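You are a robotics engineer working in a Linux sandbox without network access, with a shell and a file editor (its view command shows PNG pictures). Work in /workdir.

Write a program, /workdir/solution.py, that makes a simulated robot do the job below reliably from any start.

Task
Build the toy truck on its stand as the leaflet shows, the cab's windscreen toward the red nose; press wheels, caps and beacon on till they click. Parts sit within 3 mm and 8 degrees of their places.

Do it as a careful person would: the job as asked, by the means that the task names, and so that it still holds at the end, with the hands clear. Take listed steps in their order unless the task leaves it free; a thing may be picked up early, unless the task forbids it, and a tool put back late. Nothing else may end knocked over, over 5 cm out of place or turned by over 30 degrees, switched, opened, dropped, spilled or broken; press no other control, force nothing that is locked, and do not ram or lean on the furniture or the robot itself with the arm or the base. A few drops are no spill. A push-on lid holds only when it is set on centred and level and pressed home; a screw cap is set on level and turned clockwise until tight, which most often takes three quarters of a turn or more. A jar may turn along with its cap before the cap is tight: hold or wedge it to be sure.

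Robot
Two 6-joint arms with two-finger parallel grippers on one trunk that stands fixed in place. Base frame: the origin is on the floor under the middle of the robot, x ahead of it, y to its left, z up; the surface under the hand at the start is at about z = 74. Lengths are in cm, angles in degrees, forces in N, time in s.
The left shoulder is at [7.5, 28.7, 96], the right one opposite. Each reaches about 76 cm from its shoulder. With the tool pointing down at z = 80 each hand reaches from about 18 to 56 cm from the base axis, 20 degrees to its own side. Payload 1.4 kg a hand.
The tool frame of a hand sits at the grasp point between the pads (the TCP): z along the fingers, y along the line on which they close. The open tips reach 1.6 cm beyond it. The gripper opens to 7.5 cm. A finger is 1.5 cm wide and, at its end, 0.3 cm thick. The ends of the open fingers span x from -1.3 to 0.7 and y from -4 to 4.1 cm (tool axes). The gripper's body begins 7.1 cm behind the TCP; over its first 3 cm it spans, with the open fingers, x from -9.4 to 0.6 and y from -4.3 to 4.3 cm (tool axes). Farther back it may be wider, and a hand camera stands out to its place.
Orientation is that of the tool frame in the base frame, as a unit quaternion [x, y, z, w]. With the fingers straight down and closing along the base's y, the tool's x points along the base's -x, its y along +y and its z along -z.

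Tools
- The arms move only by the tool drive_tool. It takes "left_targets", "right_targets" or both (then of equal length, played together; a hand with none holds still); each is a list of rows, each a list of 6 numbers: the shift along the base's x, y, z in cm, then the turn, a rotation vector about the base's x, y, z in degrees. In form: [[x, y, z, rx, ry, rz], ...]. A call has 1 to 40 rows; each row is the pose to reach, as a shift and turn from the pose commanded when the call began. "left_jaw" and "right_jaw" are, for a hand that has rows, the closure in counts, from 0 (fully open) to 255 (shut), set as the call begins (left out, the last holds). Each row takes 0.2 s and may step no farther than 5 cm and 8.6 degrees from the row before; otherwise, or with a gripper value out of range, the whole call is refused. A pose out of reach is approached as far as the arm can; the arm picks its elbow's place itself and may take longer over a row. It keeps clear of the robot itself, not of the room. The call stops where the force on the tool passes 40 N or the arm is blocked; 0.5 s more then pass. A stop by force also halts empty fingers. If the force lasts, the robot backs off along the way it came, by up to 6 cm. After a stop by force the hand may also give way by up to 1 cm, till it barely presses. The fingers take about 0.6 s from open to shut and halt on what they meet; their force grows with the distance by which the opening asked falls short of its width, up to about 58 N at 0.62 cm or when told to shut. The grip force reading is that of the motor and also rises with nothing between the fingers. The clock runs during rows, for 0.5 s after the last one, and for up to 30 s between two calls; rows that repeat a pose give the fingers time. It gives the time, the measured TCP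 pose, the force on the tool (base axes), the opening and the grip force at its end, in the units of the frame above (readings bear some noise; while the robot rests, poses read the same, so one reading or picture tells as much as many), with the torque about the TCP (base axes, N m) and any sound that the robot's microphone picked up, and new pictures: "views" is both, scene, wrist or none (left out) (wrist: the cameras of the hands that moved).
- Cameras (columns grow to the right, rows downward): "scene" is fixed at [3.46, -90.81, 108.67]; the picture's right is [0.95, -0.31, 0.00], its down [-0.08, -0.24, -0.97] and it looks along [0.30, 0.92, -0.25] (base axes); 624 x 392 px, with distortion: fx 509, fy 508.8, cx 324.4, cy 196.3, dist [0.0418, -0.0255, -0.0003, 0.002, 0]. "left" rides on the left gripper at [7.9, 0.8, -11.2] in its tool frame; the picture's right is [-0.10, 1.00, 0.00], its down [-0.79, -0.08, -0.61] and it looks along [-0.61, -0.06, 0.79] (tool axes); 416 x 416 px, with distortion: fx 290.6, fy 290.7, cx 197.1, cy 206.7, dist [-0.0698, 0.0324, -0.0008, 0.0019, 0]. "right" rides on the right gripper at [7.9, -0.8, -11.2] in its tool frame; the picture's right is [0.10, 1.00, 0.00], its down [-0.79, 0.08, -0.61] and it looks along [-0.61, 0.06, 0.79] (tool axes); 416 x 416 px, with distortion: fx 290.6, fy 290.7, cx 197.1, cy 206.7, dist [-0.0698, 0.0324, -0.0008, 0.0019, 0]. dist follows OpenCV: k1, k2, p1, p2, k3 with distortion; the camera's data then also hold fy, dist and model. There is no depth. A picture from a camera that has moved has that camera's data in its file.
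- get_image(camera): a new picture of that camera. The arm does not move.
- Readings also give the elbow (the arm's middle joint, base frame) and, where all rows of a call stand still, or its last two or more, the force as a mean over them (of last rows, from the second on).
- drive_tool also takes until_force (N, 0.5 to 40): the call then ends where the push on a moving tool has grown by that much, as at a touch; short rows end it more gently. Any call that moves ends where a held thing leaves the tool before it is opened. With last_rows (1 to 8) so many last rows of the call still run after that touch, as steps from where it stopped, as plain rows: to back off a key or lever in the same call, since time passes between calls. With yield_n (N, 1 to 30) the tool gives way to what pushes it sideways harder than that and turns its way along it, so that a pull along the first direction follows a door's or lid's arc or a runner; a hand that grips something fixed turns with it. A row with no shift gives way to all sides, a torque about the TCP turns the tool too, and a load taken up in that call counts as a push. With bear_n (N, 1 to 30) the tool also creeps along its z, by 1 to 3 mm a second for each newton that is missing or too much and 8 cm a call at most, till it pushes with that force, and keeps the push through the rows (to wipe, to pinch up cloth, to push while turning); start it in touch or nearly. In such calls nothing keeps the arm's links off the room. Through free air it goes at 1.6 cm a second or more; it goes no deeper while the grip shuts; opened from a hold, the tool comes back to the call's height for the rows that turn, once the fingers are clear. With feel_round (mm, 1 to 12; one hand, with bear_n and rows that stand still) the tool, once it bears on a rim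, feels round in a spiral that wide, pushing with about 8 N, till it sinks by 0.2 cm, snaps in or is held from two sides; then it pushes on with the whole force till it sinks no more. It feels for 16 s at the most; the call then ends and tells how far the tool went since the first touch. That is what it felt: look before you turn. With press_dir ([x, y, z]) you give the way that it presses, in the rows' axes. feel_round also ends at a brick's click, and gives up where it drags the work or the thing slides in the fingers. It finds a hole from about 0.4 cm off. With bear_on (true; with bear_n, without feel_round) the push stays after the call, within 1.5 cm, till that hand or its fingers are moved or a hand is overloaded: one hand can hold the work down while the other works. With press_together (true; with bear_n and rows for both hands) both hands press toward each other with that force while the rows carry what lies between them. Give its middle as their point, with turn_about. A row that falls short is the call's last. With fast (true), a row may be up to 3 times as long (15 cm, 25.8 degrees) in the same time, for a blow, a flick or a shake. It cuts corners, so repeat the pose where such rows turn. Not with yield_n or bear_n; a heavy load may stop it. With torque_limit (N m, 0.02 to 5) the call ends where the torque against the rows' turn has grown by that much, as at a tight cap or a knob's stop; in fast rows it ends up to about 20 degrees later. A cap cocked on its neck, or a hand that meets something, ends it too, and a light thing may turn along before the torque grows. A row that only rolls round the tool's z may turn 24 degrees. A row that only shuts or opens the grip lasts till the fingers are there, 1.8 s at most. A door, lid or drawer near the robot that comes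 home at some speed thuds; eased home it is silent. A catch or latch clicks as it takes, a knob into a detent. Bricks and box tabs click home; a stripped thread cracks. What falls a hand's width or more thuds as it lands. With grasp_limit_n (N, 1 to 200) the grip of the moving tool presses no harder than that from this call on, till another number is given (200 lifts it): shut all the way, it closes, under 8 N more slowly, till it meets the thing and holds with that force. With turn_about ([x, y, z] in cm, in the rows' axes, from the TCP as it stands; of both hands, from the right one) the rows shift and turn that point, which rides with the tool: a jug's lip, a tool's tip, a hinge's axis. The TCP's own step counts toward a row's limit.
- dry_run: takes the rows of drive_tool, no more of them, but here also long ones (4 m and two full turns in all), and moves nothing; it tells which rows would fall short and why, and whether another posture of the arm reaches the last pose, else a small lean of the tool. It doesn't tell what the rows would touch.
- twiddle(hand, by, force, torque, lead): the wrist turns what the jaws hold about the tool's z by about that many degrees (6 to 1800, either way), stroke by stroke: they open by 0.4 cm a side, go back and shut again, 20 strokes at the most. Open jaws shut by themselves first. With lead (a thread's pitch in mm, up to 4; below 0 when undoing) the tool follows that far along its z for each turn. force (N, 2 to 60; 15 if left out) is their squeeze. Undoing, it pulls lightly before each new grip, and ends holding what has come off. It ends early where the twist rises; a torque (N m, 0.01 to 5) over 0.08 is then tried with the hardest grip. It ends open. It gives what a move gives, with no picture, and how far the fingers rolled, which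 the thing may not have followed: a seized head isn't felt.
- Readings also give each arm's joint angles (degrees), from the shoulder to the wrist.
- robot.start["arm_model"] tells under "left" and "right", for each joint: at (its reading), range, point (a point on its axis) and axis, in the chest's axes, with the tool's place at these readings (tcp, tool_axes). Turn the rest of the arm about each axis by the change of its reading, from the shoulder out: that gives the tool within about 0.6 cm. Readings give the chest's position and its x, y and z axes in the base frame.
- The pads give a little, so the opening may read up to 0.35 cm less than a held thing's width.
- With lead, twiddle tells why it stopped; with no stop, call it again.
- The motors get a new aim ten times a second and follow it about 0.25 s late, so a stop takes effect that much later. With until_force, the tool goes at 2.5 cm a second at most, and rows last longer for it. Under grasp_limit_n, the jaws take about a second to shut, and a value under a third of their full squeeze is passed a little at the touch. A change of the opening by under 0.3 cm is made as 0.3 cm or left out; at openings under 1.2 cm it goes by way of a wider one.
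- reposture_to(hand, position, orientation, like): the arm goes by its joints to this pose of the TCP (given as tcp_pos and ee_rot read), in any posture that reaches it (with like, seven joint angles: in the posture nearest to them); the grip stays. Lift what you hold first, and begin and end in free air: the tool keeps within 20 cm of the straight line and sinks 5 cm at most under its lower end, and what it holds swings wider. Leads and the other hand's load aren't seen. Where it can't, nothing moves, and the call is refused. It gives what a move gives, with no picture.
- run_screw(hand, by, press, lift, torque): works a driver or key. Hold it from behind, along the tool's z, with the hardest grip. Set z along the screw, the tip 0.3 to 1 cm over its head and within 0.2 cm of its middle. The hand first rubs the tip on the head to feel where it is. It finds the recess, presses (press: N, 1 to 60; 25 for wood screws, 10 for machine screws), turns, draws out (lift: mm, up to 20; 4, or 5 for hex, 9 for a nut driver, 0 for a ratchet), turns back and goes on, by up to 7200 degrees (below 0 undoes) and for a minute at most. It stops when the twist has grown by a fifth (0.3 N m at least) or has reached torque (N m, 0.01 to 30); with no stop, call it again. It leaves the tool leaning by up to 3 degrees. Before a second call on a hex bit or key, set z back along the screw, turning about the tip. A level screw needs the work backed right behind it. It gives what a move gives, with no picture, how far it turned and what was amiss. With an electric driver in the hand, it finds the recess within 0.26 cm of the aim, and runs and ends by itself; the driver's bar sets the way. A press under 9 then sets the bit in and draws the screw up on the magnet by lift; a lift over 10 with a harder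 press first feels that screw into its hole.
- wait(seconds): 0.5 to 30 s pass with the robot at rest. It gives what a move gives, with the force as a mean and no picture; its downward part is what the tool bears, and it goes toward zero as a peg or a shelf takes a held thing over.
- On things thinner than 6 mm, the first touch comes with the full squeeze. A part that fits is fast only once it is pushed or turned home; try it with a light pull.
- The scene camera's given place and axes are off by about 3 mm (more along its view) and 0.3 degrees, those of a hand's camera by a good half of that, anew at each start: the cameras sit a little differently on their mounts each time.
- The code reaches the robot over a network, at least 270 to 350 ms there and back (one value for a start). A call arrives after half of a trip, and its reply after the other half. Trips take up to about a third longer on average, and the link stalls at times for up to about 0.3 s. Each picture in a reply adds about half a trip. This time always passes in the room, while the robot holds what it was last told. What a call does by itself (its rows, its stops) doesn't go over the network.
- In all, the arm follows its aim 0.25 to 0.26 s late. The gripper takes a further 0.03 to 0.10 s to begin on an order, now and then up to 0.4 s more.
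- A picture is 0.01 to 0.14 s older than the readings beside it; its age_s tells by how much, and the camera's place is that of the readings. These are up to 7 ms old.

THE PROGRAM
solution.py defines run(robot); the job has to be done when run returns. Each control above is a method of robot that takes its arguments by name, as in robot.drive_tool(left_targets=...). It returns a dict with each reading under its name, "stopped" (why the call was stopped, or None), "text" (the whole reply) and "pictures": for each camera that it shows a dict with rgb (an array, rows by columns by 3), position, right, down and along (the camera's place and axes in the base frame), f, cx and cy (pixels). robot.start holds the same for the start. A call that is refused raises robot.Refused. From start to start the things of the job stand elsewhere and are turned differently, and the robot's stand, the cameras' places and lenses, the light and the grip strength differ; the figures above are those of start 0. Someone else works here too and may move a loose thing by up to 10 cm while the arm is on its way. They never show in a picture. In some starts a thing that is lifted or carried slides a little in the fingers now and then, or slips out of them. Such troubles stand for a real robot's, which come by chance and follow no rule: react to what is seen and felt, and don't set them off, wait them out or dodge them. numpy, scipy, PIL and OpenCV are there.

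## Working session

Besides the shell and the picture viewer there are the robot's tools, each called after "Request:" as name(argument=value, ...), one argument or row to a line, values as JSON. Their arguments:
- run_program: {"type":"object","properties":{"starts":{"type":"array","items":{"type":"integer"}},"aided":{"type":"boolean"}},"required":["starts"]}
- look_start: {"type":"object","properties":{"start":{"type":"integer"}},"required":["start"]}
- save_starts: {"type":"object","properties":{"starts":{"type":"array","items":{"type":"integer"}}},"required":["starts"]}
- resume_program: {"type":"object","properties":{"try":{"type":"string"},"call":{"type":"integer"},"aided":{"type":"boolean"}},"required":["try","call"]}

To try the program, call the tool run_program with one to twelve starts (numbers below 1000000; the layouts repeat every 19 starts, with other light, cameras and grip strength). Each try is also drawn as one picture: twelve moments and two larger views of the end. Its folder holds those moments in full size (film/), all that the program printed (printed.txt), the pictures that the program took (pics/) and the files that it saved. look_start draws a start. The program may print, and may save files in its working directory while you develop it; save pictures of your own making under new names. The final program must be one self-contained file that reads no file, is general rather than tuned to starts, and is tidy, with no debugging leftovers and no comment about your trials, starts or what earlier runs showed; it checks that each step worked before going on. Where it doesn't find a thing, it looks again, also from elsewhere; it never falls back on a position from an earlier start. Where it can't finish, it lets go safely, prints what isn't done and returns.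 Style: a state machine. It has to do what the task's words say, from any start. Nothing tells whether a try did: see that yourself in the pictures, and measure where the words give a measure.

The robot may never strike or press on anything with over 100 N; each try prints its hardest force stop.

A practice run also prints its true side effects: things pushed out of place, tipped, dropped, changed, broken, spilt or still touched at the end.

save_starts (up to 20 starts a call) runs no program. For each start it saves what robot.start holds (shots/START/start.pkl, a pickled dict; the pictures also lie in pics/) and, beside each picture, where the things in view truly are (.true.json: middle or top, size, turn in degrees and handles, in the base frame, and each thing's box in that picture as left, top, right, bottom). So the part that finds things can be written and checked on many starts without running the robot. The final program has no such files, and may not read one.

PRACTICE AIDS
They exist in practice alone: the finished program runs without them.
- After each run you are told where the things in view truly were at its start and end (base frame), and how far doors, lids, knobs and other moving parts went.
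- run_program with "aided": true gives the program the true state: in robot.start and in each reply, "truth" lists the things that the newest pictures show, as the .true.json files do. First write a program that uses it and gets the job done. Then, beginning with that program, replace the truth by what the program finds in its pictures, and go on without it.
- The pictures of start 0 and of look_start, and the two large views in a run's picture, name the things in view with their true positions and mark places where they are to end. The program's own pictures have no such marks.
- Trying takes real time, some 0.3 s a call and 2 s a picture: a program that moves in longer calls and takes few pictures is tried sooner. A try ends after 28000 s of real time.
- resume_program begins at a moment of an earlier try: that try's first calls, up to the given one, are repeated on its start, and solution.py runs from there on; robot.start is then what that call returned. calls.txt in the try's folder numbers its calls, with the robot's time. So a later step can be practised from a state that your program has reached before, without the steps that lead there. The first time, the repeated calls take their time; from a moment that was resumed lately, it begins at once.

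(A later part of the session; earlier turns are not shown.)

```bash
cd /workdir && head -c 29000 src/g_scene.py
```

```text
# ---------------------------------------------------------------- what lies where

DECK_LEVEL = 76.5
ON_STAND = pose((0, 0, CHASSIS_LEVEL - MAT_LEVEL))
MAT_CELLS = np.array([(x, y, 0) for x in np.arange(-33, 33.1) for y in np.arange(-18.5, 9.6)])
ON_RESTS = pose((0, -14, DECK_LEVEL - MAT_LEVEL))
ACROSS_LEAFLET_ENDS = np.array([[(side * along, up, 0) for along in (21.5, 22.7, 24, 26)]
                                for side in (1, -1) for up in np.linspace(0.3, 3, 6)]) @ turn(EX, 60 * DEG).T


def camera_pose(picture):
    left, _, right = np.linalg.svd(np.array([picture['right'], picture['down'], picture['along']], float).T)
    return pose(picture['position'], left @ right)


def read_pose(reading, hand):
    return pose(reading[hand + '_tcp_pos'], Rotation.from_quat(reading[hand + '_ee_rot']).as_matrix())


class Thing:
    """One part in the room. It is sure once close pictures agree on it, and fitted once it is on the truck."""

    def __init__(self, kind):
        self.kind, self.shape = kind, kind.shape
        self.sightings = self.misses = self.troubles = self.carries = 0
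        self.quality = 0.0
        self.sure = self.fitted = self.ends_known = self.doubted = self.astray = False

    def __repr__(self):
        return self.kind.name

    @property
    def way_known(self):
        """Whether it is known which way round the part lies, as far as that matters."""
        return self.ends_known or self.kind not in HALF_TURNS

    def priority(self):
        """Parts that are astray on the truck are taken first, and then those that were seen best."""
        return self.astray + self.quality + 0.1 * min(self.sightings, 3) - 0.3 * self.troubles


class Scene:
    """Follows the arms and all things through the pictures of the hand cameras.

    The truck is followed by its lead: the chassis, and later the deck that hides it.
    """

    GOOD = 0.4

    def __init__(self, start):
        self.belief = Belief()
        self.things, self.lenses, self.mounts, self.openings = [], {}, {}, {}
        self.hints, self.cover, self.calibrated = [], np.full(len(MAT_CELLS), 0.6), set()
        self.chassis = self.lead = self.stand = self.mat = self.leaflet = None
        self.read(start)
        for hand in SIDES:
            picture = start['pictures'][hand]
            self.lenses[hand] = Lens(picture)
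            self.mounts[hand] = inverse(read_pose(start, hand)) @ camera_pose(picture)
            self.belief.put((hand, 'camera'), self.mounts[hand],
                            spread([0.15, 0.15, 0.25], 0.2, self.mounts[hand][:3, :3]), hand)

    def read(self, reading):
        for hand, side in SIDES.items():
            self.belief.read_joints(hand, arm_joints(side, read_pose(reading, hand)))
            self.openings[hand] = reading[hand + '_grip_width']

    def frame(self, key):
        return self.belief.frame(key)

    def holder(self, thing):
        """The hand that holds this thing, or the one that it is fitted to; else None."""
        parent = self.belief.parents[thing]
        return parent if parent is None or parent in SIDES else self.holder(parent)

    def of_kind(self, kind):
        return [thing for thing in self.things if thing.kind is kind]

    def add(self, kind, frame, covariance, parent=None):
        thing = Thing(kind)
        self.things.append(thing)
        self.belief.put(thing, frame, covariance, parent)
        return thing

    def hint(self, kind, point, merit):
        """Notes a place where a part of this kind may be."""
        near = [hint for hint in self.hints if hint[0] is kind and np.linalg.norm(point - hint[1]) < 2.5]
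        if all(merit > hint[2] for hint in near):
            self.hints = [hint for hint in self.hints if not any(hint is other for other in near)] + [(kind, point, merit)]

    def take_hint(self, kinds, reach):
        """The likeliest place for a part of one of these kinds, up to this far off the mat, or None."""
        known = [(thing.shape, inverse(self.frame(thing))) for thing in self.things if thing.sightings > 1 and not thing.fitted]
        hints = [hint for hint in self.hints if hint[0] in kinds and self.off_mat(hint[1]) < reach
                 and all(shape.distance(apply(back, [hint[1]]))[0] > 0.5 for shape, back in known)]
        best = max(hints, key=lambda hint: hint[2] - 0.03 * max(self.off_mat(hint[1]), 0), default=None)
        self.hints = [hint for hint in self.hints if hint is not best]
        return best

    def forget(self, thing):
        self.hint(thing.kind, np.r_[self.frame(thing)[:2, 3], MAT_LEVEL + 1], 1.0 + thing.sure)
        self.remove(thing)

    def remove(self, thing):
        for other in self.things:
            if self.belief.parents[other] is thing:
                self.belief.hand_over(other, None)
        self.things.remove(thing)
        self.belief.drop(thing)

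    def blockers(self, hand, without=None, move=np.eye(4)):
        """What may stand between this hand's camera and a thing; move shifts the truck, its stand and the mat."""
        result = [(PLATFORM, np.eye(4))] + [(thing.shape, move @ self.frame(thing) if thing.fitted else self.frame(thing))
                                            for thing in self.things if thing is not without]
        for other, side in SIDES.items():
            opening = round(self.openings[other], 1)
            if other != hand:
                result.append((hand_shape(side, opening), self.frame(other)))
            elif without != hand:
                result.append((finger_shape(opening), self.frame(hand)))
        return result

    def observe(self, hand, picture):
        """Takes in a picture: corrects the camera's pose and the poses of the things in it."""
        tool = camera_pose(picture) @ inverse(self.mounts[hand])
        self.belief.read_joints(hand, arm_joints(SIDES[hand], tool))
        view = View(self.lenses[hand], picture, self.frame((hand, 'camera')))
        view.hand, view.fits = hand, {}
        view.anchored = bool(self.mat) and self.anchor(view)
        for thing in sorted(self.things, key=lambda thing: (not thing.sure, thing is not self.lead, -thing.shape.radius)):
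            if not (thing is self.mat and view.anchored or thing in (self.mat, self.stand) and hand not in self.calibrated):
                self.track(view, thing)
                if not view.anchored and thing in view.fits and view.fits[thing].taken:
                    view.anchored = self.anchor(view)
        for thing in [thing for thing in self.things if not thing.fitted and not self.holder(thing)]:
            if thing.misses > (2.5 if thing.sure else min(thing.sightings, 2) - 0.1):
                self.forget(thing)
        if view.anchored:
            self.note_cover(view)
        return view

    def note_cover(self, view):
        """Keeps track of where the mat was last seen bare."""
        points = apply(self.frame(self.mat), MAT_CELLS)
        index = np.flatnonzero(unit(view.camera[:3, 3] - points)[:, 2] > 0.45)
        index = index[view.sees(points[index], self.blockers(view.hand, self.mat))]
        if len(index):
            self.cover[index] += 0.5 * ((sample(view.bare, view.project(points[index])[None])[0] < 0.3) - self.cover[index])

    def anchor(self, view):
        """Places the camera by the mat's grid, unless one line might be taken for the next. Tells whether it did."""
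        guess, camera, eye = self.frame(self.mat), (view.hand, 'camera'), view.camera[:3, 3]
        others = self.blockers(view.hand, self.mat)
        lines = Lines(view, GRID, guess, 0, others)
        if len(lines.points) < 8:
            return False
        middle = apply(guess, lines.points.mean(axis=0))
        slide = (np.eye(3) - np.outer(middle - eye, EZ) / (middle - eye)[2]) @ carry(middle - guess[:3, 3])[:3]
        doubt, lever = self.belief.doubt(self.mat, camera), carry(guess[:3, 3] - eye)
        leeway = 1.45 - 2.5 * np.sqrt(np.linalg.eigvalsh(slide @ doubt @ slide.T).max())
        fits = [Fit(GRID, guess, doubt + lever @ spread(0.1, 0.5) @ lever.T, [view], others, (3, 1.5, 0.8, 0.5), guess @ pose(shift))
                for shift in (np.zeros(3), lines.nearest_shift(guess)) if np.abs(shift).max() < leeway]
        fit = max(fits, key=lambda fit: fit.support, default=None)
        if not fit or fit.support < 4 or Lines(view, GRID, fit.frame, 0, others).contrast() < 2:
            return False
        step, quality = self.grid_step(view, fit.frame)
        if quality < 0.45 and view.hand not in self.calibrated:
            return False
        self.calibrated.add(view.hand)
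        if step.any():
            self.belief.loosen_arm(view.hand, 2.0)
            fit = Fit(GRID, guess, doubt + spread(2, 0.5), [view], others, (0.8, 0.5), fit.frame @ pose(step))
        change, floor = twist_between(guess, fit.frame), lever @ spread(0.012, 0.04) @ lever.T
        if change @ np.linalg.solve(doubt + fit.covariance + floor, change) > 40:
            self.belief.loosen_arm(view.hand)
        self.accept(view, self.mat, fit, floor)
        return True

    def grid_step(self, view, grid):
        """By how many squares the truck shows a fit of the grid to be off, and how well the truck then fits."""
        def quality(step):
            move = grid @ pose(step) @ inverse(self.frame(self.mat))
            others = self.blockers(view.hand, self.lead, move)
            fit = Fit(self.lead.shape, move @ self.frame(self.lead), spread(0.08, 1), [view], others, (1.5, 0.9))
            return fit.quality if fit.expected > 60 else 0

        step, best = np.zeros(3), quality(np.zeros(3))
        if 0 < best < 0.42:
            rated = [(quality(np.array(other)), np.array(other)) for other in product((-2, 0, 2), (-2, 0, 2), (0,)) if any(other)]
            rival, other = max(rated, key=lambda item: item[0])
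            if rival > max(0.45, best + 0.12):
                step, best = other, rival
        return step, best

    def track(self, view, thing):
        guess = self.frame(thing)
        steepness = unit(view.camera[:3, 3] - guess[:3, 3])[2]
        if not self.in_sight(view, guess, thing.shape) or thing.kind is DECK and thing.fitted and steepness < 0.25:
            return
        if thing not in (self.stand, self.mat):
            self.belief.loosen(thing, spread(0.005, 0.05))
        others = self.blockers(view.hand, thing)
        doubt = self.belief.doubt(thing, (view.hand, 'camera'))
        fit = self.search(view, thing.shape, guess, doubt, others)
        for shift, angle, poor in ((0.25, 1.5, 0.45), (1.0, 3, 0.3)) if thing is self.lead and steepness > 0.35 else ():
            if fit.expected > 60 and (fit.surprise > 20 or fit.quality < poor):
                wider = self.search(view, thing.shape, guess, doubt + spread(shift, angle), others)
                if wider.quality > max(self.GOOD, fit.quality + 0.08 * (fit.surprise < 20)) - 0.01:
                    fit = wider
                    self.jostle(4 * shift if view.anchored else 1)
                    if not view.anchored:
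                        self.belief.loosen_arm(view.hand, 0.4 * shift)
        view.fits[thing] = fit
        fit.taken = max(fit.quality, fit.match - 0.2) > self.GOOD and fit.support > 6 and fit.surprise < 40
        if fit.taken:
            self.accept(view, thing, fit)
        elif fit.expected > 14 and thing.kind in LOOSE_KINDS:
            patch = Patch(view, thing.kind, view.project(apply(guess, thing.kind.anchor)), others)
            thing.misses += 1 if patch.filling(guess) < 0.55 else 0.3

    def jostle(self, share=1.0):
        """Allows for the chassis to have moved within the play of its stand."""
        self.belief.loosen(self.chassis, share ** 2 * spread([0.06, 0.06, 0.01], [0.3, 0.1, 1.2]))

    @staticmethod
    def in_sight(view, frame, shape):
        middle = apply(frame, shape.middle)
        depth = (middle - view.camera[:3, 3]) @ view.camera[:3, 2]
        if shape.radius > 20:
            return True
        if not 3 < depth < 30 + 8 * shape.radius:
            return False
        pixel, reach = view.project(middle), view.lens.f * shape.radius / depth
        return (pixel > -reach).all() and (pixel < np.array(view.lens.size) + reach).all()

    @staticmethod
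    def search(view, shape, guess, doubt, others):
        """Fits a shape, searching as widely as the doubt about it asks."""
        distance = np.linalg.norm(apply(guess, shape.middle) - view.camera[:3, 3])
        across = view.camera[:3, :2]
        blur = np.sqrt(np.trace(across.T @ doubt[:3, :3] @ across) / 2) * view.lens.f / distance
        doubt = doubt + spread(0.01, 0.05)
        starts = [guess]
        if blur > 1.5:
            edges = Edges(view, shape, guess, 0, others)
            if len(edges.points):
                shifts = edges.best_shifts(min(3 * blur + 2, 60), 3 if blur > 5 else 1)
                eye = view.camera[:3, 3]
                middle = edges.pixels.mean(axis=0)
                starts = [about(eye, swing(view.rays(middle), view.rays(middle + shift))) @ guess for shift in shifts]
        widths = (6, 4, 2.5, 1.5, 0.9) if blur > 5 else (3, 1.5, 0.9)
        fits = [Fit(shape, guess, doubt, [view], others, widths, start) for start in starts]
        return max(fits, key=lambda fit: fit.support)

    def accept(self, view, key, fit, floor=None):
        """Puts a fit into the filter, trusting it no further than a floor, or than shapes and lenses allow."""
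        if floor is None:
            offset = fit.frame[:3, 3] - view.camera[:3, 3]
            distance = np.linalg.norm(offset)
            depth = 0.04 if key in SIDES else 5.0 if self.holder(key) else 0.006 * distance ** 2 / key.shape.radius
            floor = spread([0.0008 * distance, 0.0008 * distance, max(depth, 0.003 * distance)], 0.15, swing(EZ, unit(offset)))
            floor += spread(0.15, 0.3) * (key is self.mat or key is self.leaflet)
        damping = np.linalg.inv(np.eye(6) + fit.information @ floor)
        self.belief.absorb(key, (view.hand, 'camera'), view.camera, fit.frame, damping @ fit.information,
                           damping @ fit.pull, alone=key is self.leaflet or fit.quality < 0.5 and view.hand in self.calibrated)
        view.camera = self.frame((view.hand, 'camera'))
        if key not in SIDES:
            key.sightings, key.misses, key.quality = key.sightings + 1, 0, fit.quality

    def check_fingers(self, view):
        """Learns how the camera sits on its hand from where it shows the fingertips."""
        shape = finger_shape(round(self.openings[view.hand], 2))
        doubt = self.belief.doubt(view.hand, (view.hand, 'camera'))
        fit = Fit(shape, self.frame(view.hand), doubt, [view], widths=(6, 3, 1.5, 0.9))
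        if fit.quality > 0.5:
            self.accept(view, view.hand, fit)
        return fit

    def blobs(self, view, colour, others):
        """Middle and area of each patch of a colour that no known thing accounts for."""
        mask = (view.share(colour) > 0.5).astype(np.uint8) * view.lens.inside
        for shape, frame in others:
            silhouette(view, shape, frame, mask, 0, rim=5)
        mask = cv2.morphologyEx(mask, cv2.MORPH_CLOSE, np.ones((3, 3), np.uint8))
        mask = cv2.morphologyEx(mask, cv2.MORPH_OPEN, np.ones((3, 3), np.uint8))
        _, _, stats, middles = cv2.connectedComponentsWithStats(mask)
        return [(middle, area) for middle, area in zip(middles[1:], stats[1:, cv2.CC_STAT_AREA]) if area > 15]

    def find_chassis(self, view):
        """Finds the chassis on its stand in a picture from above."""
        others = self.blockers(view.hand)
        blobs = sorted(self.blobs(view, 'red', others), key=lambda blob: -blob[1])[:12]
        wood = cv2.blur(view.share('wood'), (5, 5))
        grid = np.array([[x, y, 0] for x in np.linspace(-9, 7, 12) for y in np.linspace(-3.5, 3.5, 6)])
        ring = np.array([[x, y, -2] for x in np.linspace(-9, 9, 12) for y in (-6.5, 6.5)])
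        rated = []
        for pixel, _ in blobs:
            nose = view.on_level(pixel, CHASSIS_LEVEL)
            for yaw in np.arange(0, 360, 6) * DEG:
                for across in (-3.3, 0, 3.3):
                    frame = flat_pose(*nose, yaw) @ pose((-8.5, across, 0))
                    inside, around = (view.project(apply(frame, points))[None] for points in (grid, ring))
                    rated.append((sample(wood, inside).mean() * sample(view.share('mat'), around).mean(), frame))
        fits = []
        for _, guess in sorted(rated, key=lambda item: -item[0])[:4]:
            fits.append(self.search(view, CHASSIS.shape, guess, spread([1, 1, 2], 4), others))
        best = max(fits, key=lambda fit: fit.support, default=None)
        if best is None or best.quality < 0.33 or best.expected < 90:
            return False
        level = flat_pose(*best.frame[:2, 3], MAT_LEVEL, yaw_of(best.frame))
        self.mat = self.add(MAT, level, spread([10, 10, 0.001], [0.001, 0.001, 20]))
        self.stand = self.add(STAND, ON_STAND, spread(0.02, 0.05), self.mat)
        self.chassis = self.lead = self.add(CHASSIS, ON_STAND, spread([0.05, 0.05, 0.015], [0.1, 0.05, 0.5]), self.mat)
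        for thing in self.things:
            thing.fitted = thing.sure = True
        doubt = self.belief.doubt(self.chassis, (view.hand, 'camera'))
        self.accept(view, self.chassis, Fit(CHASSIS.shape, level @ ON_STAND, doubt, [view], others, (1.5, 0.9), best.frame))
        self.anchor(view)
        return True

    def find_deck(self, view):
        """Looks for the deck on its rests."""
        rests, others = self.frame(self.mat) @ ON_RESTS, self.blockers(view.hand)
        own = spread([0.5, 0.5, 0.05], [1, 1, 3])
        doubt = own + self.belief.doubt(self.mat, (view.hand, 'camera'))
        guesses = [rests @ flat_pose(0, 0, 0, yaw) for yaw in (0, np.pi)]
        fit, guess = max(((self.search(view, DECK.shape, guess, doubt, others), guess) for guess in guesses),
                         key=lambda item: item[0].support)
        if fit.quality > 0.45 and fit.support > 60 and fit.surprise < 25:
            fit.guess, fit.own = guess, own
            self.adopt(view, self.add(DECK, guess, own), fit)

    def find_leaflet(self, view):
        """Looks for the leaflet behind the mat; till it is found, a wide one is assumed."""
        def ends_there(frame):
            points = apply(frame, ACROSS_LEAFLET_ENDS)
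            seen = view.sees(points.reshape(-1, 3), others).reshape(points.shape[:2])
            paper, rows = sample(view.share('bright'), view.project(points)), seen[:, :3].all(axis=1)
            return rows.sum() > 2 and paper[rows, 0].mean() > 0.6 and paper[:, 1:][seen[:, 1:]].mean() < 0.3

        wider_fingers = finger_shape(round(self.openings[view.hand] + 1, 1)), self.frame(view.hand)
        others, mat = self.blockers(view.hand) + [wider_fingers], self.frame(self.mat)
        doubt = spread([2, 2, 0.2], [1, 1, 4], mat[:3, :3])
        fits = [Fit(LEAFLET.shape, mat @ flat_pose(x, y, TABLE_LEVEL - MAT_LEVEL, 0), doubt, [view], others,
                    (12, 8, 4, 2, 1)) for x in np.arange(-10, 11, 2) for y in (13.5, 16)]
        fits = [fit for fit in fits if fit.quality > 0.65 and fit.support > 25 and fit.surprise < 12
                and np.linalg.eigvalsh(fit.covariance[:2, :2]).max() < 0.6 ** 2 and ends_there(fit.frame)]
        if fits:
            best = max(fits, key=lambda fit: fit.support)
            self.leaflet = self.add(LEAFLET, best.frame, spread([0.7, 0.7, 0.2], [1.5, 1.5, 1.5]))
            self.leaflet.fitted = True

    def off_mat(self, points):
        """How far points lie outside the mat's outline; negative within it."""
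        local = apply(inverse(self.frame(self.mat)), points)[..., :2]
        return np.maximum(np.array(MAT_BOX[::2]) - local, local - np.array(MAT_BOX[1::2])).max(axis=-1)

    def resting_guesses(self, view, kind, pixel):
        """The poses in which a part could rest so that its colour shows at this pixel."""
        edge = self.off_mat(view.on_level(pixel, MAT_LEVEL + 0.5))
        levels = [level for level, fits in ((MAT_LEVEL, edge < 1), (TABLE_LEVEL, edge > -1)) if fits]
        for level in [DECK_LEVEL - 0.4] if kind is DECK else levels:
            for rest, height, yaws in kind.rests:
                for yaw in yaws:
                    rotation = turn(EZ, yaw) @ rest
                    anchor = rotation @ kind.anchor + (0.8 * height * EZ if kind.colour == 'bright' else 0)
                    yield pose(view.on_level(pixel, level + height + anchor[2]) - anchor, rotation)

    def identify(self, view, kind, pixel, others, loose=False, tries=5):
        """Fits of a part to the patch of its colour at this pixel, the likeliest first; a loose one may lean."""
        point, patch = view.on_level(pixel, MAT_LEVEL + 1), Patch(view, kind, pixel, others)
        guesses = sorted(self.resting_guesses(view, kind, pixel),
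                         key=lambda guess: -patch.overlap(guess) - (kind in SLEEVES and guess[2, 2] > 0.99))
        at_edge = abs(self.off_mat(point)) < kind.shape.radius + 0.5
        lever = carry(point - self.frame(self.mat)[:3, 3])
        doubt = lever @ self.belief.doubt(self.mat, (view.hand, 'camera')) @ lever.T
        fits = []
        for guess, tilt in product(guesses[:tries], (15,) if loose else (1.5, 15) if at_edge else (1.5,)):
            if patch.overlap(guess) > 0.3:
                own = spread([1, 1, 0.5 if loose or at_edge else 0.05], [tilt, tilt, 15])
                fit = Fit(kind.shape, guess, own + doubt, [view], others, (5, 3, 1.5, 0.9))
                fit.guess, fit.own = guess, own
                fit.merit = patch.rate(fit) - 0.01 * fit.surprise - 0.005 * tilt * (1 + (kind in SLEEVES))
                fits.append(fit)
        return sorted(fits, key=lambda fit: -fit.merit)

    def intrudes(self, shape, frame, things):
        """Those of the things that a shape at this pose would be well inside of."""
        points = apply(frame, shape.cloud)
        return [thing for thing in things if thing is not self.mat and np.mean(
            thing.shape.distance(apply(inverse(self.frame(thing)), points)) < (-0.4 if thing.fitted else 0)) > 0.1]

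    def discover(self, view, kinds, reach, keen=False):
        """Adds the parts of these kinds that the view shows within reach of the mat; if keen, in odd poses too."""
        if DECK in kinds and not self.of_kind(DECK):
            self.find_deck(view)
        for kind in kinds:
            others = self.blockers(view.hand)
            masks = [item for item in others if item[0] is not MAT.shape]
            for pixel, area in self.blobs(view, kind.colour, masks):
                point = view.on_level(pixel, MAT_LEVEL + 1)
                distance = np.linalg.norm(point - view.camera[:3, 3])
                size = area * (distance / view.lens.f) ** 2
                if distance > 42 or self.off_mat(point) > reach or not kind.sizes[0] < size < kind.sizes[1]:
                    continue
                fits = self.identify(view, kind, pixel, others)[:1]
                if keen:
                    fits += self.identify(view, kind, pixel, others, loose=True)[:1]
                fit = next((fit for fit in fits if self.convincing(view, kind, fit, others)
                            and not self.intrudes(kind.shape, fit.frame, self.things)), None)
                if fit:
                    thing = self.add(kind, fit.guess, fit.own)
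                    self.adopt(view, thing, fit)
                    for other in [other for other in self.things if not other.sure and other.shape.radius < kind.shape.radius]:
                        if self.intrudes(other.shape, self.frame(other), [thing]):
                            self.forget(other)
                    others = self.blockers(view.hand)
                elif fits and fits[0].merit > 0.8 and not keen:
                    self.hint(kind, fits[0].frame[:3, 3], fits[0].merit)

    def find_on_truck(self, view, kind):
        """Looks for a part that has fallen on the truck; it goes by the outline, as the colours may be alike."""
        lead, others, rated = self.frame(self.lead), self.blockers(view.hand), []
        grid = np.array(list(product(np.arange(-2.2, 2.3, 0.12), np.arange(-2.6, 2.7, 0.12), (0,))))
        slopes, own = view.strange_slopes(others), spread([0.3, 0.3, 0.1], [8, 8, 12])
        for along, (rest, height, yaws) in product((-6.6, -2.2, 2.2, 6.6), kind.rests):
            middle = np.array([along, 0, height])
            places = apply(lead, grid + middle)
            gaps = np.min([shape.distance(apply(inverse(frame), places)) for shape, frame in others], axis=0)
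            places = places[(gaps > 0.8 * kind.shape.half.min()) & view.sees(places, others)]
            for yaw in yaws:
                frame = lead @ pose(middle, turn(EZ, yaw) @ rest)
                edges = Edges(view, kind.shape, frame, 0)
                if len(places) and len(edges.points) > 20:
                    shares = edges.outlined(slopes, view.project(places) - view.project(frame[:3, 3]))
                    rated.append((shares.max(), pose(places[shares.argmax()], frame[:3, :3])))
        best, least = None, 1.68
        for share, guess in sorted(rated, key=lambda item: -item[0])[:6]:
            fit = Fit(kind.shape, guess, own, [view], others, (2.5, 1.5, 0.9))
            shading = Patch(view, kind, view.project(fit.frame[:3, 3]), []).shading(fit.frame) if kind in SLEEVES else 0.6
            fit.guess, fit.own, fit.merit = guess, own, share + fit.quality + fit.match + shading - 0.6
            if fit.support > 10 and fit.merit > least:
                best, least = fit, fit.merit
        if best:
            thing = self.add(kind, best.guess, own)
            thing.astray = True
            self.adopt(view, thing, best)
        return bool(best)

    @staticmethod
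    def convincing(view, kind, fit, others):
        shown = view.sees(apply(fit.frame, kind.shape.cloud), [item for item in others if item[0] is not MAT.shape]).mean()
        edges = max(fit.quality, fit.match - 0.25) + 2 * fit.bonus if kind in SLEEVES else fit.quality
        return (edges > (0.35 if kind in (CAP, BEACON) else 0.5) and fit.overlap > 0.6 and fit.support > 6 and fit.surprise < 25
                and shown > (0.6 if kind is DECK or fit.merit > 1.45 and fit.support > 20 else 0.8))

    def adopt(self, view, thing, fit):
        """Begins a thing's estimate anew from a fit."""
        self.belief.put(thing, fit.guess, fit.own)
        thing.sure = thing.ends_known = False
        fit.taken, view.fits[thing] = True, fit
        self.accept(view, thing, fit)

    def review(self, view, thing):
        """Weighs the tracked pose of a loose part against fresh fits. Tells whether it stood."""
        kind, tracked = thing.kind, view.fits.get(thing)
        others, pixel = self.blockers(view.hand, thing), view.project(apply(self.frame(thing), kind.anchor))
        fits = self.identify(view, kind, pixel, others) + self.identify(view, kind, pixel, others, loose=True, tries=2)
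        fresh = max(fits, key=lambda fit: fit.merit, default=None)
        if tracked and tracked.taken and (not fresh or thing.kind.apart(fresh.frame, tracked.frame) < 0.35
                                          or Patch(view, kind, pixel, others).rate(tracked) > fresh.merit - 0.07):
            return True
        if fresh and self.convincing(view, kind, fresh, others):
            self.adopt(view, thing, fresh)
        return False

    def relocate(self, view, thing, doubt, earlier=None):
        """Seeks a thing that may have moved by about this much (base axes), and moves it if it is clearly elsewhere.

        A held thing has moved only downward, and if the new pose suits this view far better than an earlier one.
        """
        guess, others, tracked = self.frame(thing), self.blockers(view.hand, thing), view.fits.get(thing)
        twists = np.random.default_rng(0).multivariate_normal(np.zeros(6), doubt, 16) * (np.arange(16) > 0)[:, None]
        wide = doubt + self.belief.doubt(thing, (view.hand, 'camera'))
        fits = [Fit(thing.shape, guess, wide, [view], others, (6, 3, 1.5, 0.9), twisted(guess, twist)) for twist in twists]
        fit = max(fits, key=lambda fit: fit.support * (fit.match + fit.quality) * np.exp(-0.01 * fit.surprise))
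        before = tracked.quality + tracked.match if tracked and tracked.surprise < 12 else 0.7
        fit.taken = fit.quality + fit.match > max(before + 0.22, 1.1) and fit.support > 6 and fit.surprise < 25
        if fit.taken and earlier:
            earlier.camera = view.camera
            trials = [Fit(thing.shape, frame, spread(0.01, 0.1), [shown], others, (1.2,))
                      for shown in (view, earlier) for frame in (fit.frame, guess)]
            slide = fit.frame[:3, 3] - guess[:3, 3]
            fit.taken = (np.dot([1, -1, -1, 1], [trial.quality + trial.match for trial in trials]) > 0.5
                      
```

```bash
cd /workdir && tail -c +28700 src/g_scene.py; cat src/j_plan.py
```

```text
(0.01, 0.1), [shown], others, (1.2,))
                      for shown in (view, earlier) for frame in (fit.frame, guess)]
            slide = fit.frame[:3, 3] - guess[:3, 3]
            fit.taken = (np.dot([1, -1, -1, 1], [trial.quality + trial.match for trial in trials]) > 0.5
                         and slide[2] < 0.25 and fit.match > tracked.match + 0.2 * np.linalg.norm(slide))
        if fit.taken:
            axes = np.kron(np.eye(2), self.frame(self.belief.parents[thing])[:3, :3])
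            self.belief.loosen(thing, axes.T @ doubt @ axes)
            self.accept(view, thing, fit)
            view.fits[thing] = fit
        return fit.taken

    def settle(self, thing):
        """A part that is nearly in one of its resting poses is in that pose."""
        frame, kind = self.frame(thing), thing.kind
        if kind is DECK:
            return
        for rest, height, _ in kind.rests:
            up = unit(frame[2, :3] * ([1, 1, 0] if abs(rest[2, 2]) < 0.5 else EZ) + 1e-9) if kind.spun else rest[2]
            level = height + (MAT_LEVEL if self.off_mat(frame[:3, 3]) < 0 else TABLE_LEVEL)
            settled = pose((*frame[:2, 3], level), swing(frame[:3, :3] @ up, EZ) @ frame[:3, :3])
            change, sureness = twist_between(frame, settled), np.diag([0, 0, 0.03 ** -2, (0.7 * DEG) ** -2, (0.7 * DEG) ** -2, 0])
            if change @ np.linalg.solve(self.belief.doubt(thing, None) + spread(0.06, 7 / kind.shape.radius), change) < 12:
                self.belief.absorb(thing, None, np.eye(4), settled, sureness, np.zeros(6), alone=True)
                return

    def filling(self, view, thing, frame):
        """How much of a part at this pose shows its colours; None if too little of it would be in sight."""
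        points = apply(frame, thing.shape.cloud[::3])
        shown = view.sees(points, self.blockers(view.hand, thing))
        if shown.mean() < 0.25 or np.linalg.norm(frame[:3, 3] - view.camera[:3, 3]) > 26:
            return None
        pixels = view.project(points[shown])[None]
        return np.max([sample(view.share(colour), pixels)[0] for colour in thing.kind.colours], axis=0).mean()

    def shows_post(self, view, top, without):
        """Whether the view shows the bare end of a post at this point; None if it cannot tell."""
        points = top - np.array([0.15, 0.3, 0.45])[:, None] * EZ
        others = [item for item in self.blockers(view.hand, without) if item[0] is not CHASSIS.shape]
        if not view.sees(points, others).all() or np.linalg.norm(top - view.camera[:3, 3]) > 26:
            return None
        shifts = np.array(list(product((-2, 0, 2), repeat=2)))
        return bool(sample(view.share('wood'), view.project(points) + shifts[:, None]).mean(axis=1).max() > 0.6)

    def hole_reversed(self, view, thing):
        """Whether the view shows a round part's hole at the other end than believed; None if it cannot tell."""
        frame = self.frame(thing)
        facing = unit(view.camera[:3, 3] - frame[:3, 3]) @ frame[:3, 2]
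        middles = np.r_[[(0, 0)], circle(0.1, count=6), circle(0.2, count=10)]
        spots = middles[:, None] + np.r_[circle(0.08, count=10), circle(0.42, count=10)]
        points = apply(frame, np.dstack([spots, np.full(spots.shape[:2], np.sign(facing) * thing.shape.half[2])]))
        if abs(facing) < 0.4 or not view.sees(points[0], self.blockers(view.hand, thing)).all():
            return None
        light = sample(view.smooth, view.project(points)).max(axis=2)
        darkest = (light[:, :10].mean(axis=1) / (np.percentile(light[:, 10:], 25, axis=1) + 1e-6)).min()
        if darkest < (0.6 if self.holder(thing) else 0.88):
            return bool(facing > 0)
        closed = not self.holder(thing) and darkest > (0.93 if abs(facing) > 0.55 else 0.97)
        return bool(facing < 0) if closed else None

    def windows_reversed(self, view, thing):
        """Whether the view shows the cab's windows toward the other end than believed; None if it cannot tell."""
        others, votes = self.blockers(view.hand, thing), 0
        for sense, frame in ((1, self.frame(thing)), (-1, self.frame(thing) @ HALF_TURNS[CAB])):
            points, normals = apply(frame, WINDOWS[:, :3]), WINDOWS[:, 3:] @ frame[:3, :3].T
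            shown = ((unit(view.camera[:3, 3] - points) * normals).sum(axis=1) > 0.2) & view.sees(points, others)
            votes += sense * (2 * sample(view.share('orange'), view.project(points)[None])[0] - 1) @ shown
        return bool(votes > 0) if abs(votes) > 2 else None

    def axle_reversed(self, view, thing):
        """Whether the view shows a motor's axle on the other face than believed; from the side, its outline has told."""
        frame = self.frame(thing)
        facing = unit(view.camera[:3, 3] - apply(frame, (AXLE_X, 0, 0))) @ frame[:3, 2]
        points = apply(frame, [(along, 0, 0.95 * np.sign(facing)) for along in (AXLE_X, 0.9, 0.4)])
        if abs(facing) < 0.33:
            return False
        hub, *face = sample(view.share('yellow'), view.project(points)[None])[0]
        if min(face) < 0.5 or 0.3 < hub < 0.7 or not view.sees(points, self.blockers(view.hand, thing)).all():
            return None
        return bool((hub > 0.5) == (facing > 0))

    def check_ends(self, view, thing):
        """Turns a part's estimate round if the view shows it the other way round. Tells whether it did."""
        if thing.kind not in HALF_TURNS:
            return False
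        wrong = {CAB: self.windows_reversed, MOTOR: self.axle_reversed}.get(thing.kind, self.hole_reversed)(view, thing)
        thing.ends_known = thing.ends_known or wrong is not None
        if wrong:
            self.belief.values[thing] = self.belief.values[thing] @ HALF_TURNS[thing.kind]
        return bool(wrong)

    def grasp(self, hand, thing, axis):
        """The fingers have shut on a part: that centres it and turns this axis of it across them."""
        self.belief.hand_over(thing, hand)
        held = self.belief.values[thing]
        axis = unit(held[1, :3] * [1, 1, 0]) if thing.kind.spun and abs(axis[2]) < 0.5 else axis
        held = pose(held[:3, 3] * [1, 0, 1], swing(held[:3, :3] @ axis, EY) @ held[:3, :3])
        self.belief.values[thing] = held
        self.belief.loosen(thing, spread([0.06, 1, 0.03], [20, 1.5, 20]))
        self.belief.absorb(thing, hand, np.eye(4), held, np.diag([0, 0.02 ** -2, 0, (0.5 * DEG) ** -2, 0, (0.5 * DEG) ** -2]),
                           np.zeros(6), alone=True)

# ---------------------------------------------------------------- choosing grasps

class Grasps:
    """The ways to take one kind of part, as poses of the tool in the part's frame.

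    A pinch is the axis that the fingers close on, the part's width along it, the middle and half size
    of the face or line that the fingers can touch, the spots on it to aim at, and a cost.
    """

    def __init__(self, kind, pinches):
        self.shape, self.fitting = kind.shape, {}
        rows = []
        for axis, width, middle, half, aims, cost in pinches:
            grid = np.stack(np.meshgrid(*(np.linspace(-h, h, 1 + int(12 * h)) for h in half)), axis=-1).reshape(-1, 3)
            for sense, angle in product((1,) if kind.spun and not axis[2] else (1, -1), np.arange(0, 360, 5) * DEG):
                rotation = axes_from(sense * axis, turn(axis, angle) @ np.roll(axis, 1))
                for aim, bite in product(aims, (-0.2, 0.1, 0.35, 0.65, 1.0, 1.5)):
                    offset = np.array([-0.04 - 0.15 * bite, 0, 1.6 - bite]) - aim @ rotation
                    x, _, z = (grid @ rotation + offset).T
                    held = (x < 0.43) & (z < 1.45) & (x > -0.45 - 0.76 * (1.6 - z))
                    cover = np.hypot(np.ptp(x[held]), np.ptp(z[held])) if held.any() else 0
                    if cover > 0.4 and (bite > 0.3 or not kind.spun or abs(rotation[2, 2]) > 0.5):
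                        rows.append((pose(middle - rotation @ offset, rotation), width,
                                     cost + 0.8 * ramp(cover, 1.3, 0.4) + 0.3 * ramp(bite, 1.0, -0.2)))
        self.frames, self.widths, self.costs = (np.array(column) for column in zip(*rows))

    def fits(self, index, side):
        """Whether the hand itself keeps clear of the part in this grasp."""
        if (index, side) not in self.fitting:
            points = apply(inverse(self.frames[index]), self.shape.cloud)
            hand = hand_shape(side, round(self.widths[index] + 0.4, 1))
            self.fitting[index, side] = hand.distance(points).min() > 0.1
        return self.fitting[index, side]


def sleeve_pinches(width, length, aims):
    """A sleeve is best taken by its side at these spots; where room is short, near an end or by both ends."""
    line, ends = (0, 0, length / 2), [sense * (length / 2 - short) * EZ for sense in (1, -1) for short in (0.35, 0.05)]
    return [(EY, width, MIDDLE, line, aims, 0), (EY, width, MIDDLE, line, ends, 0.8),
            (EZ, length, MIDDLE, (0.35 * width, 0.35 * width, 0), [MIDDLE], 0.8)]


MIDDLE = np.zeros(3)
SIGHT = unit([-7.9, 0, 11.2])
PINCHES = {
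    MOTOR: [(EX, 6.3, MIDDLE, (0, 0.9, 0.7), [MIDDLE], 0), (EZ, 1.86, 0.5 * EX, (0.9, 1.1, 0), [MIDDLE], 0),
            (EY, 2.2, 0.9 * EX, (1.4, 0, 0.9), [MIDDLE], 0)],
    WHEEL: [(EY, 4.2, MIDDLE, (0, 0, 0.6), [MIDDLE, 0.35 * EZ], 0)],
    SPACER: sleeve_pinches(1.3, 2.3, [0.45 * EZ, -0.45 * EZ]),
    CAP: sleeve_pinches(1.3, 1.4, [MIDDLE]),
    BEACON: sleeve_pinches(1.6, 1.5, [MIDDLE]),
    DECK: [(EY, 5.6, np.array([along, 0, -0.2]), (2, 0, 0.2), [MIDDLE], 0.15 * abs(along)) for along in (0, -4, 4)],
    BATTERY: [(EX, 4.6, MIDDLE, (0, 1.3, 0.8), [0.2 * EZ], 0), (EY, 2.6, MIDDLE, (2, 0, 0.8), [0.2 * EZ], 0)],
    CAB: [(EX, 4.0, MIDDLE, (0, 2, 1.8), [0.3 * EZ], 0), (EY, 4.6, MIDDLE, (1.8, 0, 1.8), [0.3 * EZ], 0)],
}


@lru_cache(maxsize=None)
def grasps_of(kind):
    return Grasps(kind, PINCHES[kind])


@lru_cache(maxsize=200)
def hand_points(side, opening):
    """A few points at the hand's extremes, and more that cover it."""
    shape = hand_shape(side, opening)
    cloud = shape.cloud[shape.cloud[:, 2] > -14]
    cells = np.round(cloud / np.where(cloud[:, 2:] > -1.5, 0.45, 1.6))
    leans = np.array([[np.sin(angle), across, np.cos(angle)] for angle in (-1.1, -0.3, 0.3, 1.1) for across in (-0.2, 0.2)])
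    extremes = shape.corners[np.unique((shape.corners @ leans.T).argmax(axis=0))]
    return extremes, cloud[np.unique(cells, axis=0, return_index=True)[1]]


def lookalikes(kind, frame, spins=24):
    """The poses in which a part takes up the same room; the first has a round part's y axis level."""
    if not kind.spun:
        return [frame @ pose(rotation=turn(EZ, angle * DEG)) for angle in range(0, 360, kind.period)]
    level = np.arctan2(frame[2, 1], frame[2, 0])
    flips = [np.eye(3), turn(EY, np.pi)] if kind.period == 180 else [np.eye(3)]
    return [frame @ pose(rotation=turn(EZ, level + 2 * np.pi * k / spins) @ flip) for flip in flips for k in range(spins)]


class Stand:
    """What each grasp costs one hand at each of some places of a part.

    A place has poses that are alike, and offsets along which the hand comes and goes. The costs
    are first guessed from the relief and put right, when one is wanted, by an exact check. The fingers
    open by gape more than the part is wide, and may come nearer to other things than usual by brush.
    """

    def __init__(self, room, relief, kind, places, gape, usable, brush):
        self.room, self.grasps, self.gape, self.brush = room, grasps_of(kind), gape, brush
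        self.offsets = [offsets for _, offsets in places]
        self.frames = np.array([frame for frames, _ in places for frame in frames])
        self.bounds = np.cumsum([0] + [len(frames) for frames, _ in places])
        self.costs = np.full((len(self.frames), len(self.grasps.frames)), np.inf, np.float32)
        self.checked = set()
        downward = self.frames[:, 2, :3] @ self.grasps.frames[:, :3, 2].T < -0.45
        for width in np.unique(self.grasps.widths):
            rows, columns = np.nonzero(downward & (self.grasps.widths == width) & usable)
            tools = self.frames[rows] @ self.grasps.frames[columns]
            extremes, cover = hand_points(room.side, self.opening(width))
            keep = self.clearance(relief, tools, extremes) > 0.1 - 6 * brush
            rows, columns, tools = rows[keep], columns[keep], tools[keep]
            free = joint_room(room.scene.belief.joints_for(room.hand, tools))
            keep = free > 3 * DEG
            rows, columns, tools, free = rows[keep], columns[keep], tools[keep], free[keep]
            gaps = self.clearance(relief, tools, cover)
            self.costs[rows, columns] = (np.where(gaps > 0.1 - 6 * brush, 1.2 * ramp(gaps, 0.55, 0.1), np.inf)
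                                         + ramp(free, 16 * DEG, 3 * DEG)
                                         + 1.5 * (1 + tools[:, 2, 2]) + 2 * np.abs(tools[:, 2, 1]) + self.grasps.costs[columns] / 2)
        self.best = np.minimum.reduceat(self.costs, self.bounds[:-1], axis=0)

    @staticmethod
    def clearance(relief, tools, points):
        return relief.above(points @ tools[:, :3, :3].transpose(0, 2, 1) + tools[:, None, :3, 3]).min(axis=1, initial=9)

    def opening(self, width):
        return round(min(width + self.gape, OPEN), 1)

    def row(self, place, grasp):
        return self.bounds[place] + self.costs[self.bounds[place]:self.bounds[place + 1], grasp].argmin()

    def frame(self, place, grasp):
        return self.frames[self.row(place, grasp)]

    def confirm(self, place, grasp):
        """Checks the best pose for this place and grasp, and tells whether its cost stands."""
        row = self.row(place, grasp)
        if (row, grasp) in self.checked:
            return True
        self.checked.add((row, grasp))
        if not self.grasps.fits(grasp, self.room.side):
            self.costs[:, grasp] = self.best[:, grasp] = np.inf
            return False
        tool, gap, belief = self.frames[row] @ self.grasps.frames[grasp], np.inf, self.room.scene.belief
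        slanted = [up * upward(tool) for up in (1.5, 3.5) if abs(tool[2, 1]) > 0.1]
        for offset in self.offsets[place] + slanted:
            solve = belief.joints_near if offset[2] > 2.4 else belief.joints_for
            joints = solve(self.room.hand, shifted(tool, offset))
            if joint_room(joints) < 2 * DEG or not self.room.arm_fits(joints):
                gap = -1
            if gap > -self.brush:
                opening = self.opening(self.grasps.widths[grasp])
                gap = min(gap, self.room.hand_gap(belief.tool_at(self.room.hand, joints), opening))
        extra = 0.6 * ramp(gap, 0.3, 0.05) + 3 * ramp(gap, 0.05, -0.1) if gap > 0.05 - self.brush else np.inf
        self.costs[row, grasp] += extra
        self.best[place, grasp] = self.costs[self.bounds[place]:self.bounds[place + 1], grasp].min()
        return extra < 0.15


class Move:
    """One carry of a part by one hand: to a seat, or else to a rest on the mat."""

    def __init__(self, start, end, place, grasp, cost):
        self.hand, self.cost, self.place = start.room.hand, cost, place
        self.source, self.target = start.frame(0, grasp), end.frame(place, grasp)
        self.grasp, self.width = start.grasps.frames[grasp], start.grasps.widths[grasp]
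        self.opening, self.seat, self.lean = start.opening(self.width), None, 0.0


class Planner:
    """Finds how to bring a part to one of its seats, by way of a rest on the mat if need be."""

    LIFT = [np.zeros(3), 1.5 * EZ, 3.5 * EZ]
    REGRASP = 1.5

    def __init__(self, scene, thing, seats, failures=0):
        self.scene, self.thing, self.kind = scene, thing, thing.kind
        self.rooms = [Room(scene, hand, [thing], alone=True) for hand in SIDES]
        self.relief = Relief(self.rooms[0])
        self.ends = [(seat, lean) for seat in seats for lean in seat.leans]
        self.goals = self.stands([(lookalikes(self.kind, seat.pose(seat.short, lean)), seat.way_in())
                                  for seat, lean in self.ends], 0.5)
        chance = np.random.default_rng(failures)
        for goal in self.goals:
            rises = goal.frames[:, 2, :3] @ (goal.grasps.frames[:, :3, :3] @ -SIGHT).T
            goal.costs += 7 * ramp(np.arcsin(rises.clip(-1, 1)), 42 * DEG, 12 * DEG)
            goal.costs += np.repeat([abs(lean) / (5 * DEG) for _, lean in self.ends], np.diff(goal.bounds))[:, None]
            goal.costs += min(0.3 * failures, 1.5) * chance.random((len(goal.costs), 1), np.float32)
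            goal.costs += min(0.3 * failures, 1.5) * chance.random(goal.costs.shape[1], np.float32)
            goal.best = np.minimum.reduceat(goal.costs, goal.bounds[:-1], axis=0)

    def stands(self, places, gape, usable=True, brush=0.0):
        return [Stand(room, self.relief, self.kind, places, gape, usable, brush) for room in self.rooms]

    def spots(self):
        """Free places on the mat, well apart from one another."""
        mat = self.scene.frame(self.scene.mat)
        x, y = np.meshgrid(np.arange(MAT_BOX[0] + 4, MAT_BOX[1] - 3.9, 1.5), np.arange(MAT_BOX[2] + 4, MAT_BOX[3] - 3.9, 1.5))
        points = apply(mat, np.c_[x.ravel(), y.ravel(), np.zeros(x.size)])
        taken = self.rooms[0].cloud[(self.rooms[0].cloud[:, 2] > MAT_LEVEL + 0.3) & (self.rooms[0].cloud[:, 2] < MAT_LEVEL + 12)]
        covered = np.r_[taken, apply(mat, MAT_CELLS[self.scene.cover > 0.45])]
        free = np.minimum(*(cKDTree(some[:, :2]).query(points[:, :2])[0] + more for some, more in ((taken, 0), (covered, 0.7))))
        free[self.relief.above(points) < -0.3] = 0
        spots = []
        while len(spots) < 8 and free.max() > self.kind.shape.radius + 1:
            spots.append(points[free.argmax()])
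            free[np.linalg.norm(points - spots[-1], axis=1) < 7] = 0
        return spots

    def rests(self):
        """Poses in which the part may be let go on the mat, each with the pose that it settles in."""
        result = []
        for spot in self.spots():
            for rest, height, yaws in self.kind.rests[:3]:
                leans = (0, -15, 15) if self.kind is MOTOR and abs(rest[2, 2]) < 0.5 else (0,)
                for yaw in yaws:
                    spins = 2 if len(yaws) > 1 else 24
                    settled = lookalikes(self.kind, pose(spot + height * EZ, turn(EZ, yaw) @ rest), spins)
                    for lean in leans:
                        rotation = turn(EZ, yaw) @ rest @ turn(EX, lean * DEG)
                        clear = 0.08 - (self.kind.shape.corners @ rotation[2]).min()
                        result.append((lookalikes(self.kind, pose(spot + clear * EZ, rotation), spins), settled, abs(lean) / 50))
        return result

    @staticmethod
    def cheapest(starts, ends, onward=0.0, limit=400):
        """The best move from a start to an end that is clear of everything, or None."""
        for _ in range(limit):
            totals = np.array([start.best + end.best + np.reshape(onward, (-1, 1)) for start, end in zip(starts, ends)])
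            arm, place, grasp = np.unravel_index(totals.argmin(), totals.shape)
            if not np.isfinite(totals[arm, place, grasp]):
                return None
            if starts[arm].confirm(0, grasp) and ends[arm].confirm(place, grasp):
                return Move(starts[arm], ends[arm], place, grasp, totals[arm, place, grasp])
        return None

    def plan(self):
        """The next move for the part; if no way to a seat shows, any move to a free place on the mat; else None."""
        here = [(lookalikes(self.kind, self.scene.frame(self.thing)), self.LIFT)]
        for gape, depth, brush in ((1.2, 1, 0), (0.6, 1, 0), (0.8, 2, 0), (0.5, 1, 0.15), (0.5, 2, 0.15)):
            starts = self.stands(here, gape, brush=brush)
            direct = self.cheapest(starts, self.goals) if self.thing.way_known else None
            if direct:
                direct.seat, direct.lean = self.ends[direct.place]
            moves = [direct] if direct and direct.cost < 3 else [direct, self.by_rests(starts, depth)]
            if any(moves):
                return min(filter(None, moves), key=lambda move: move.cost)
        rests = self.rests()
        return self.cheapest(starts, self.stands([(frames, self.LIFT) for frames, _, _ in rests], 0.8)) if rests else None

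    def by_rests(self, starts, depth):
        """The first move of the best way to a seat over this many rests, or None."""
        rests = self.rests()
        takes = np.isfinite([start.best[0] for start in starts]).any(axis=0)
        gives = np.isfinite([goal.best.min(axis=0) for goal in self.goals]).any(axis=0)
        if not rests or not takes.any() or not gives.any():
            return None
        downs = self.stands([(frames, self.LIFT) for frames, _, _ in rests], 0.8, takes | (depth > 1))
        ups = self.stands([(frames, self.LIFT) for _, frames, _ in rests], 1.2, gives | (depth > 1))
        here = self.scene.frame(self.thing)[:3, 3]
        toll = self.REGRASP + np.array([cost + 0.01 * np.linalg.norm(frames[0][:3, 3] - here) for frames, _, cost in rests])
        for _ in range(300):
            ends, onward, stages = self.goals, np.zeros(len(self.ends)), []
            for _ in range(depth):
                totals = np.array([up.best + (end.best + onward[:, None]).min(axis=0) for up, end in zip(ups, ends)])
                stages.append((ends, onward, totals))
                ends, onward = downs, toll + totals.min(axis=(0, 2))
            move = self.cheapest(starts, downs, onward)
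            if move is None or self.goes_on(move.place, ups, stages):
                return move
        return None

    @staticmethod
    def goes_on(place, ups, stages):
        """Checks the best moves that would follow from a rest."""
        for ends, onward, totals in reversed(stages):
            arm, grasp = np.unravel_index(totals[:, place].argmin(), totals[:, place].shape)
            source, place = place, (ends[arm].best[:, grasp] + onward).argmin()
            if not (ends[arm].confirm(place, grasp) and ups[arm].confirm(source, grasp)):
                return False
        return True


class Seat:
    """The place of a part on the thing in another seat. The part goes in along -z of its base.

    These are distances from home: it meets the mouth at stroke, is pushed toward each of the stages, where it has to
    get within a limit, and rests at short when it is let go.
    """

    WAYS = {CHASSIS: (0, {}, 0), MOTOR: (0.6, {0.12: 0.4, -0.08: 0.22}, 0), WHEEL: (0.92, {0.35: 0.63, -0.15: 0.34}, 0.2),
            SPACER: (3.5, {3.0: 3.28, 2.55: 2.98}, 2.7), DECK: (1.2, {0.6: 0.88, 0.15: 0.43}, 0.15),
            CAP: (0.8, {0.25: 0.53, 0.08: 0.48}, 0.2), BATTERY: (0.5, {0.0: 0.28}, 0), CAB: (0.5, {0.0: 0.28}, 0),
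            BEACON: (0.8, {0.25: 0.53, 0.08: 0.48}, 0.2)}

    def __init__(self, scene, kind, base, frame):
        self.scene, self.kind, self.base, self.frame = scene, kind, base, frame
        self.stroke, self.stages, self.short = self.WAYS[kind]
        self.push_fit, self.lift = kind in HOLLOW, 2.6 if kind is WHEEL else 1.5
        self.leans = np.array([0, -5, 5, -9, 9, -13, 13] if kind is MOTOR else [0]) * DEG
        self.thing, self.done, self.clicked, self.presses = None, False, False, 0

    @property
    def inward(self):
        return -self.scene.frame(self.base.thing)[:3, 2]

    def pose(self, short=0.0, lean=0.0):
        """The part's pose this far short of home; a motor may lean in its cradle, on one long edge."""
        frame = self.scene.frame(self.base.thing) @ self.frame
        frame = about(frame[:3, 3] + 0.8 * self.inward, turn(frame[:3, 0], lean)) @ frame
        return shifted(frame, -(short + 0.9 * abs(lean)) * self.inward)

    def way_in(self):
        mouth = -(self.stroke - self.short + 1.0) * self.inward
        return [np.zeros(3), mouth, mouth + self.lift * EZ]

    def left(self, frame):
        """How far a part at this pose is short of home."""
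        return (self.pose()[:3, 3] - frame[:3, 3]) @ self.inward

    def holds(self, frame):
        """Whether a part at this pose is in the seat, if not yet pressed home."""
        home = self.pose()
        aside = np.linalg.norm(np.cross(frame[:3, 3] - home[:3, 3], self.inward))
        if self.kind.spun:
            tilt = np.arcsin(min(np.linalg.norm(np.cross(frame[:3, 2], home[:3, 2])), 1))
        else:
            tilt = min(np.linalg.norm(twist_between(alike, home)[3:]) for alike in lookalikes(self.kind, frame))
        loose = self.push_fit and not self.clicked
        return (aside < (0.4 if loose else 0.27) and self.left(frame) < (0.65 if loose else 0.22)
                and tilt < (15 if loose else 9 if self.kind.spun else 5) * DEG)


def leaflet_steps(scene):
    """The seats on the truck, step by step as the leaflet has them; the wheels on the far side come first."""
    stand = Seat(scene, CHASSIS, None, None)
    stand.thing = scene.chassis
    motors = [Seat(scene, MOTOR, stand, pose((4.15 * sx, 2.65 * sy, 1.1), axes_from(-sx * sy * EZ, sy * EY)))
              for sx, sy in CORNERS]
    wheels = [Seat(scene, WHEEL, motor, pose((AXLE_X, 0, 2.11))) for motor in motors]
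    spacers = [Seat(scene, SPACER, stand, pose((POST_X * sx, POST_Y * sy, 1.15))) for sx, sy in CORNERS]
    deck = Seat(scene, DECK, stand, pose((0, 0, 2.7)))
    caps = [Seat(scene, CAP, stand, pose((POST_X * sx, POST_Y * sy, 3.4))) for sx, sy in CORNERS]
    battery = Seat(scene, BATTERY, deck, pose((-3.6, 0, 0.8)))
    cab = Seat(scene, CAB, deck, pose((4.6, 0, 1.8)))
    beacon = Seat(scene, BEACON, cab, pose((0, 0, 2.55)))
    far = [wheel for wheel in wheels if scene.frame(scene.chassis)[0, :3] @ wheel.base.frame[:3, 3] > 0]
    return [motors, far, [wheel for wheel in wheels if wheel not in far], spacers, [deck], caps, [battery], [cab], [beacon]]


FINGERTIPS = np.array([-0.04, 0, 1.6])


def squeezing_poses(seat):
    """Poses of the tool, with costs, from which its fingers press a wheel and its motor together."""
    motor = seat.scene.frame(seat.base.thing)
    for sense, lean, roll in product((1, -1), np.arange(-60, 61, 5) * DEG, np.arange(-16, 17, 2) * DEG):
        rotation = turn(motor[:3, 0], roll) @ axes_from(sense * motor[:3, 2], -EZ) @ turn(EY, lean)
        tips = apply(motor, (AXLE_X, 0, 1.1)) + (0.3 - 0.4 * abs(lean)) * rotation[:, 2]
        yield pose(tips - rotation @ FINGERTIPS, rotation), abs(lean) + abs(roll) / (5 * DEG)


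def pressing_poses(seat):
    """Poses of the tool, with costs, in which its shut fingertips rest on top of a part."""
    top = apply(seat.pose(seat.short), (0, 0, seat.kind.shape.half[2]))
    for yaw, lean, roll in product(np.arange(0, 360, 15) * DEG, np.arange(-40, 41, 10) * DEG, np.arange(-30, 31, 10) * DEG):
        rotation = turn(EZ, yaw) @ turn(EX, roll) @ turn(EY, lean) @ DOWN
        corner = FINGERTIPS - np.array([0.6, 0.27, 0]) * np.clip(8 * rotation[2], -1, 1)
        yield pose(top - rotation @ corner, rotation), 0.5 * np.hypot(lean, roll) + 0.1 * np.hypot(*(rotation @ (WRIST_TO_TCP + 5 * EZ))[:2])


def best_pose(scene, poses, opening, without, working, brush):
    """The hand and the pose, out of these, that are clear of everything, but for a brush (cm), and cost least."""
    tools, costs = (np.array(column) for column in zip(*poses))
    ranked = []
    for hand in SIDES:
        room = Room(scene, hand, without, alone=True)
        free = np.minimum(*(joint_room(scene.belief.joints_for(hand, tools + pose(up * EZ) - np.eye(4))) for up in (0, 2)))
        totals = costs + ramp(free, 16 * DEG, 0) + 0.3 * (hand != working)
        ranked += [(totals[index], room, tools[index]) for index in np.flatnonzero(free > 1.5 * DEG)]
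    best = np.inf, None, None
    for total, room, tool in sorted(ranked, key=lambda item: item[0]):
        if total < best[0] and room.arm_fits(scene.belief.joints_for(room.hand, tool)):
            gap = min(room.hand_gap(shifted(tool, up * way), opening) for up in (0, 1.5, 3) for way in (EZ, upward(tool)))
            total += ramp(gap, 0.4, 0) + 3 * ramp(gap, 0.03, -0.2)
            if gap > 0.03 - brush and total < best[0]:
                best = total, room.hand, tool
    if not best[1]:
        raise Setback('no room to press the part home')
    return best[1:]
```

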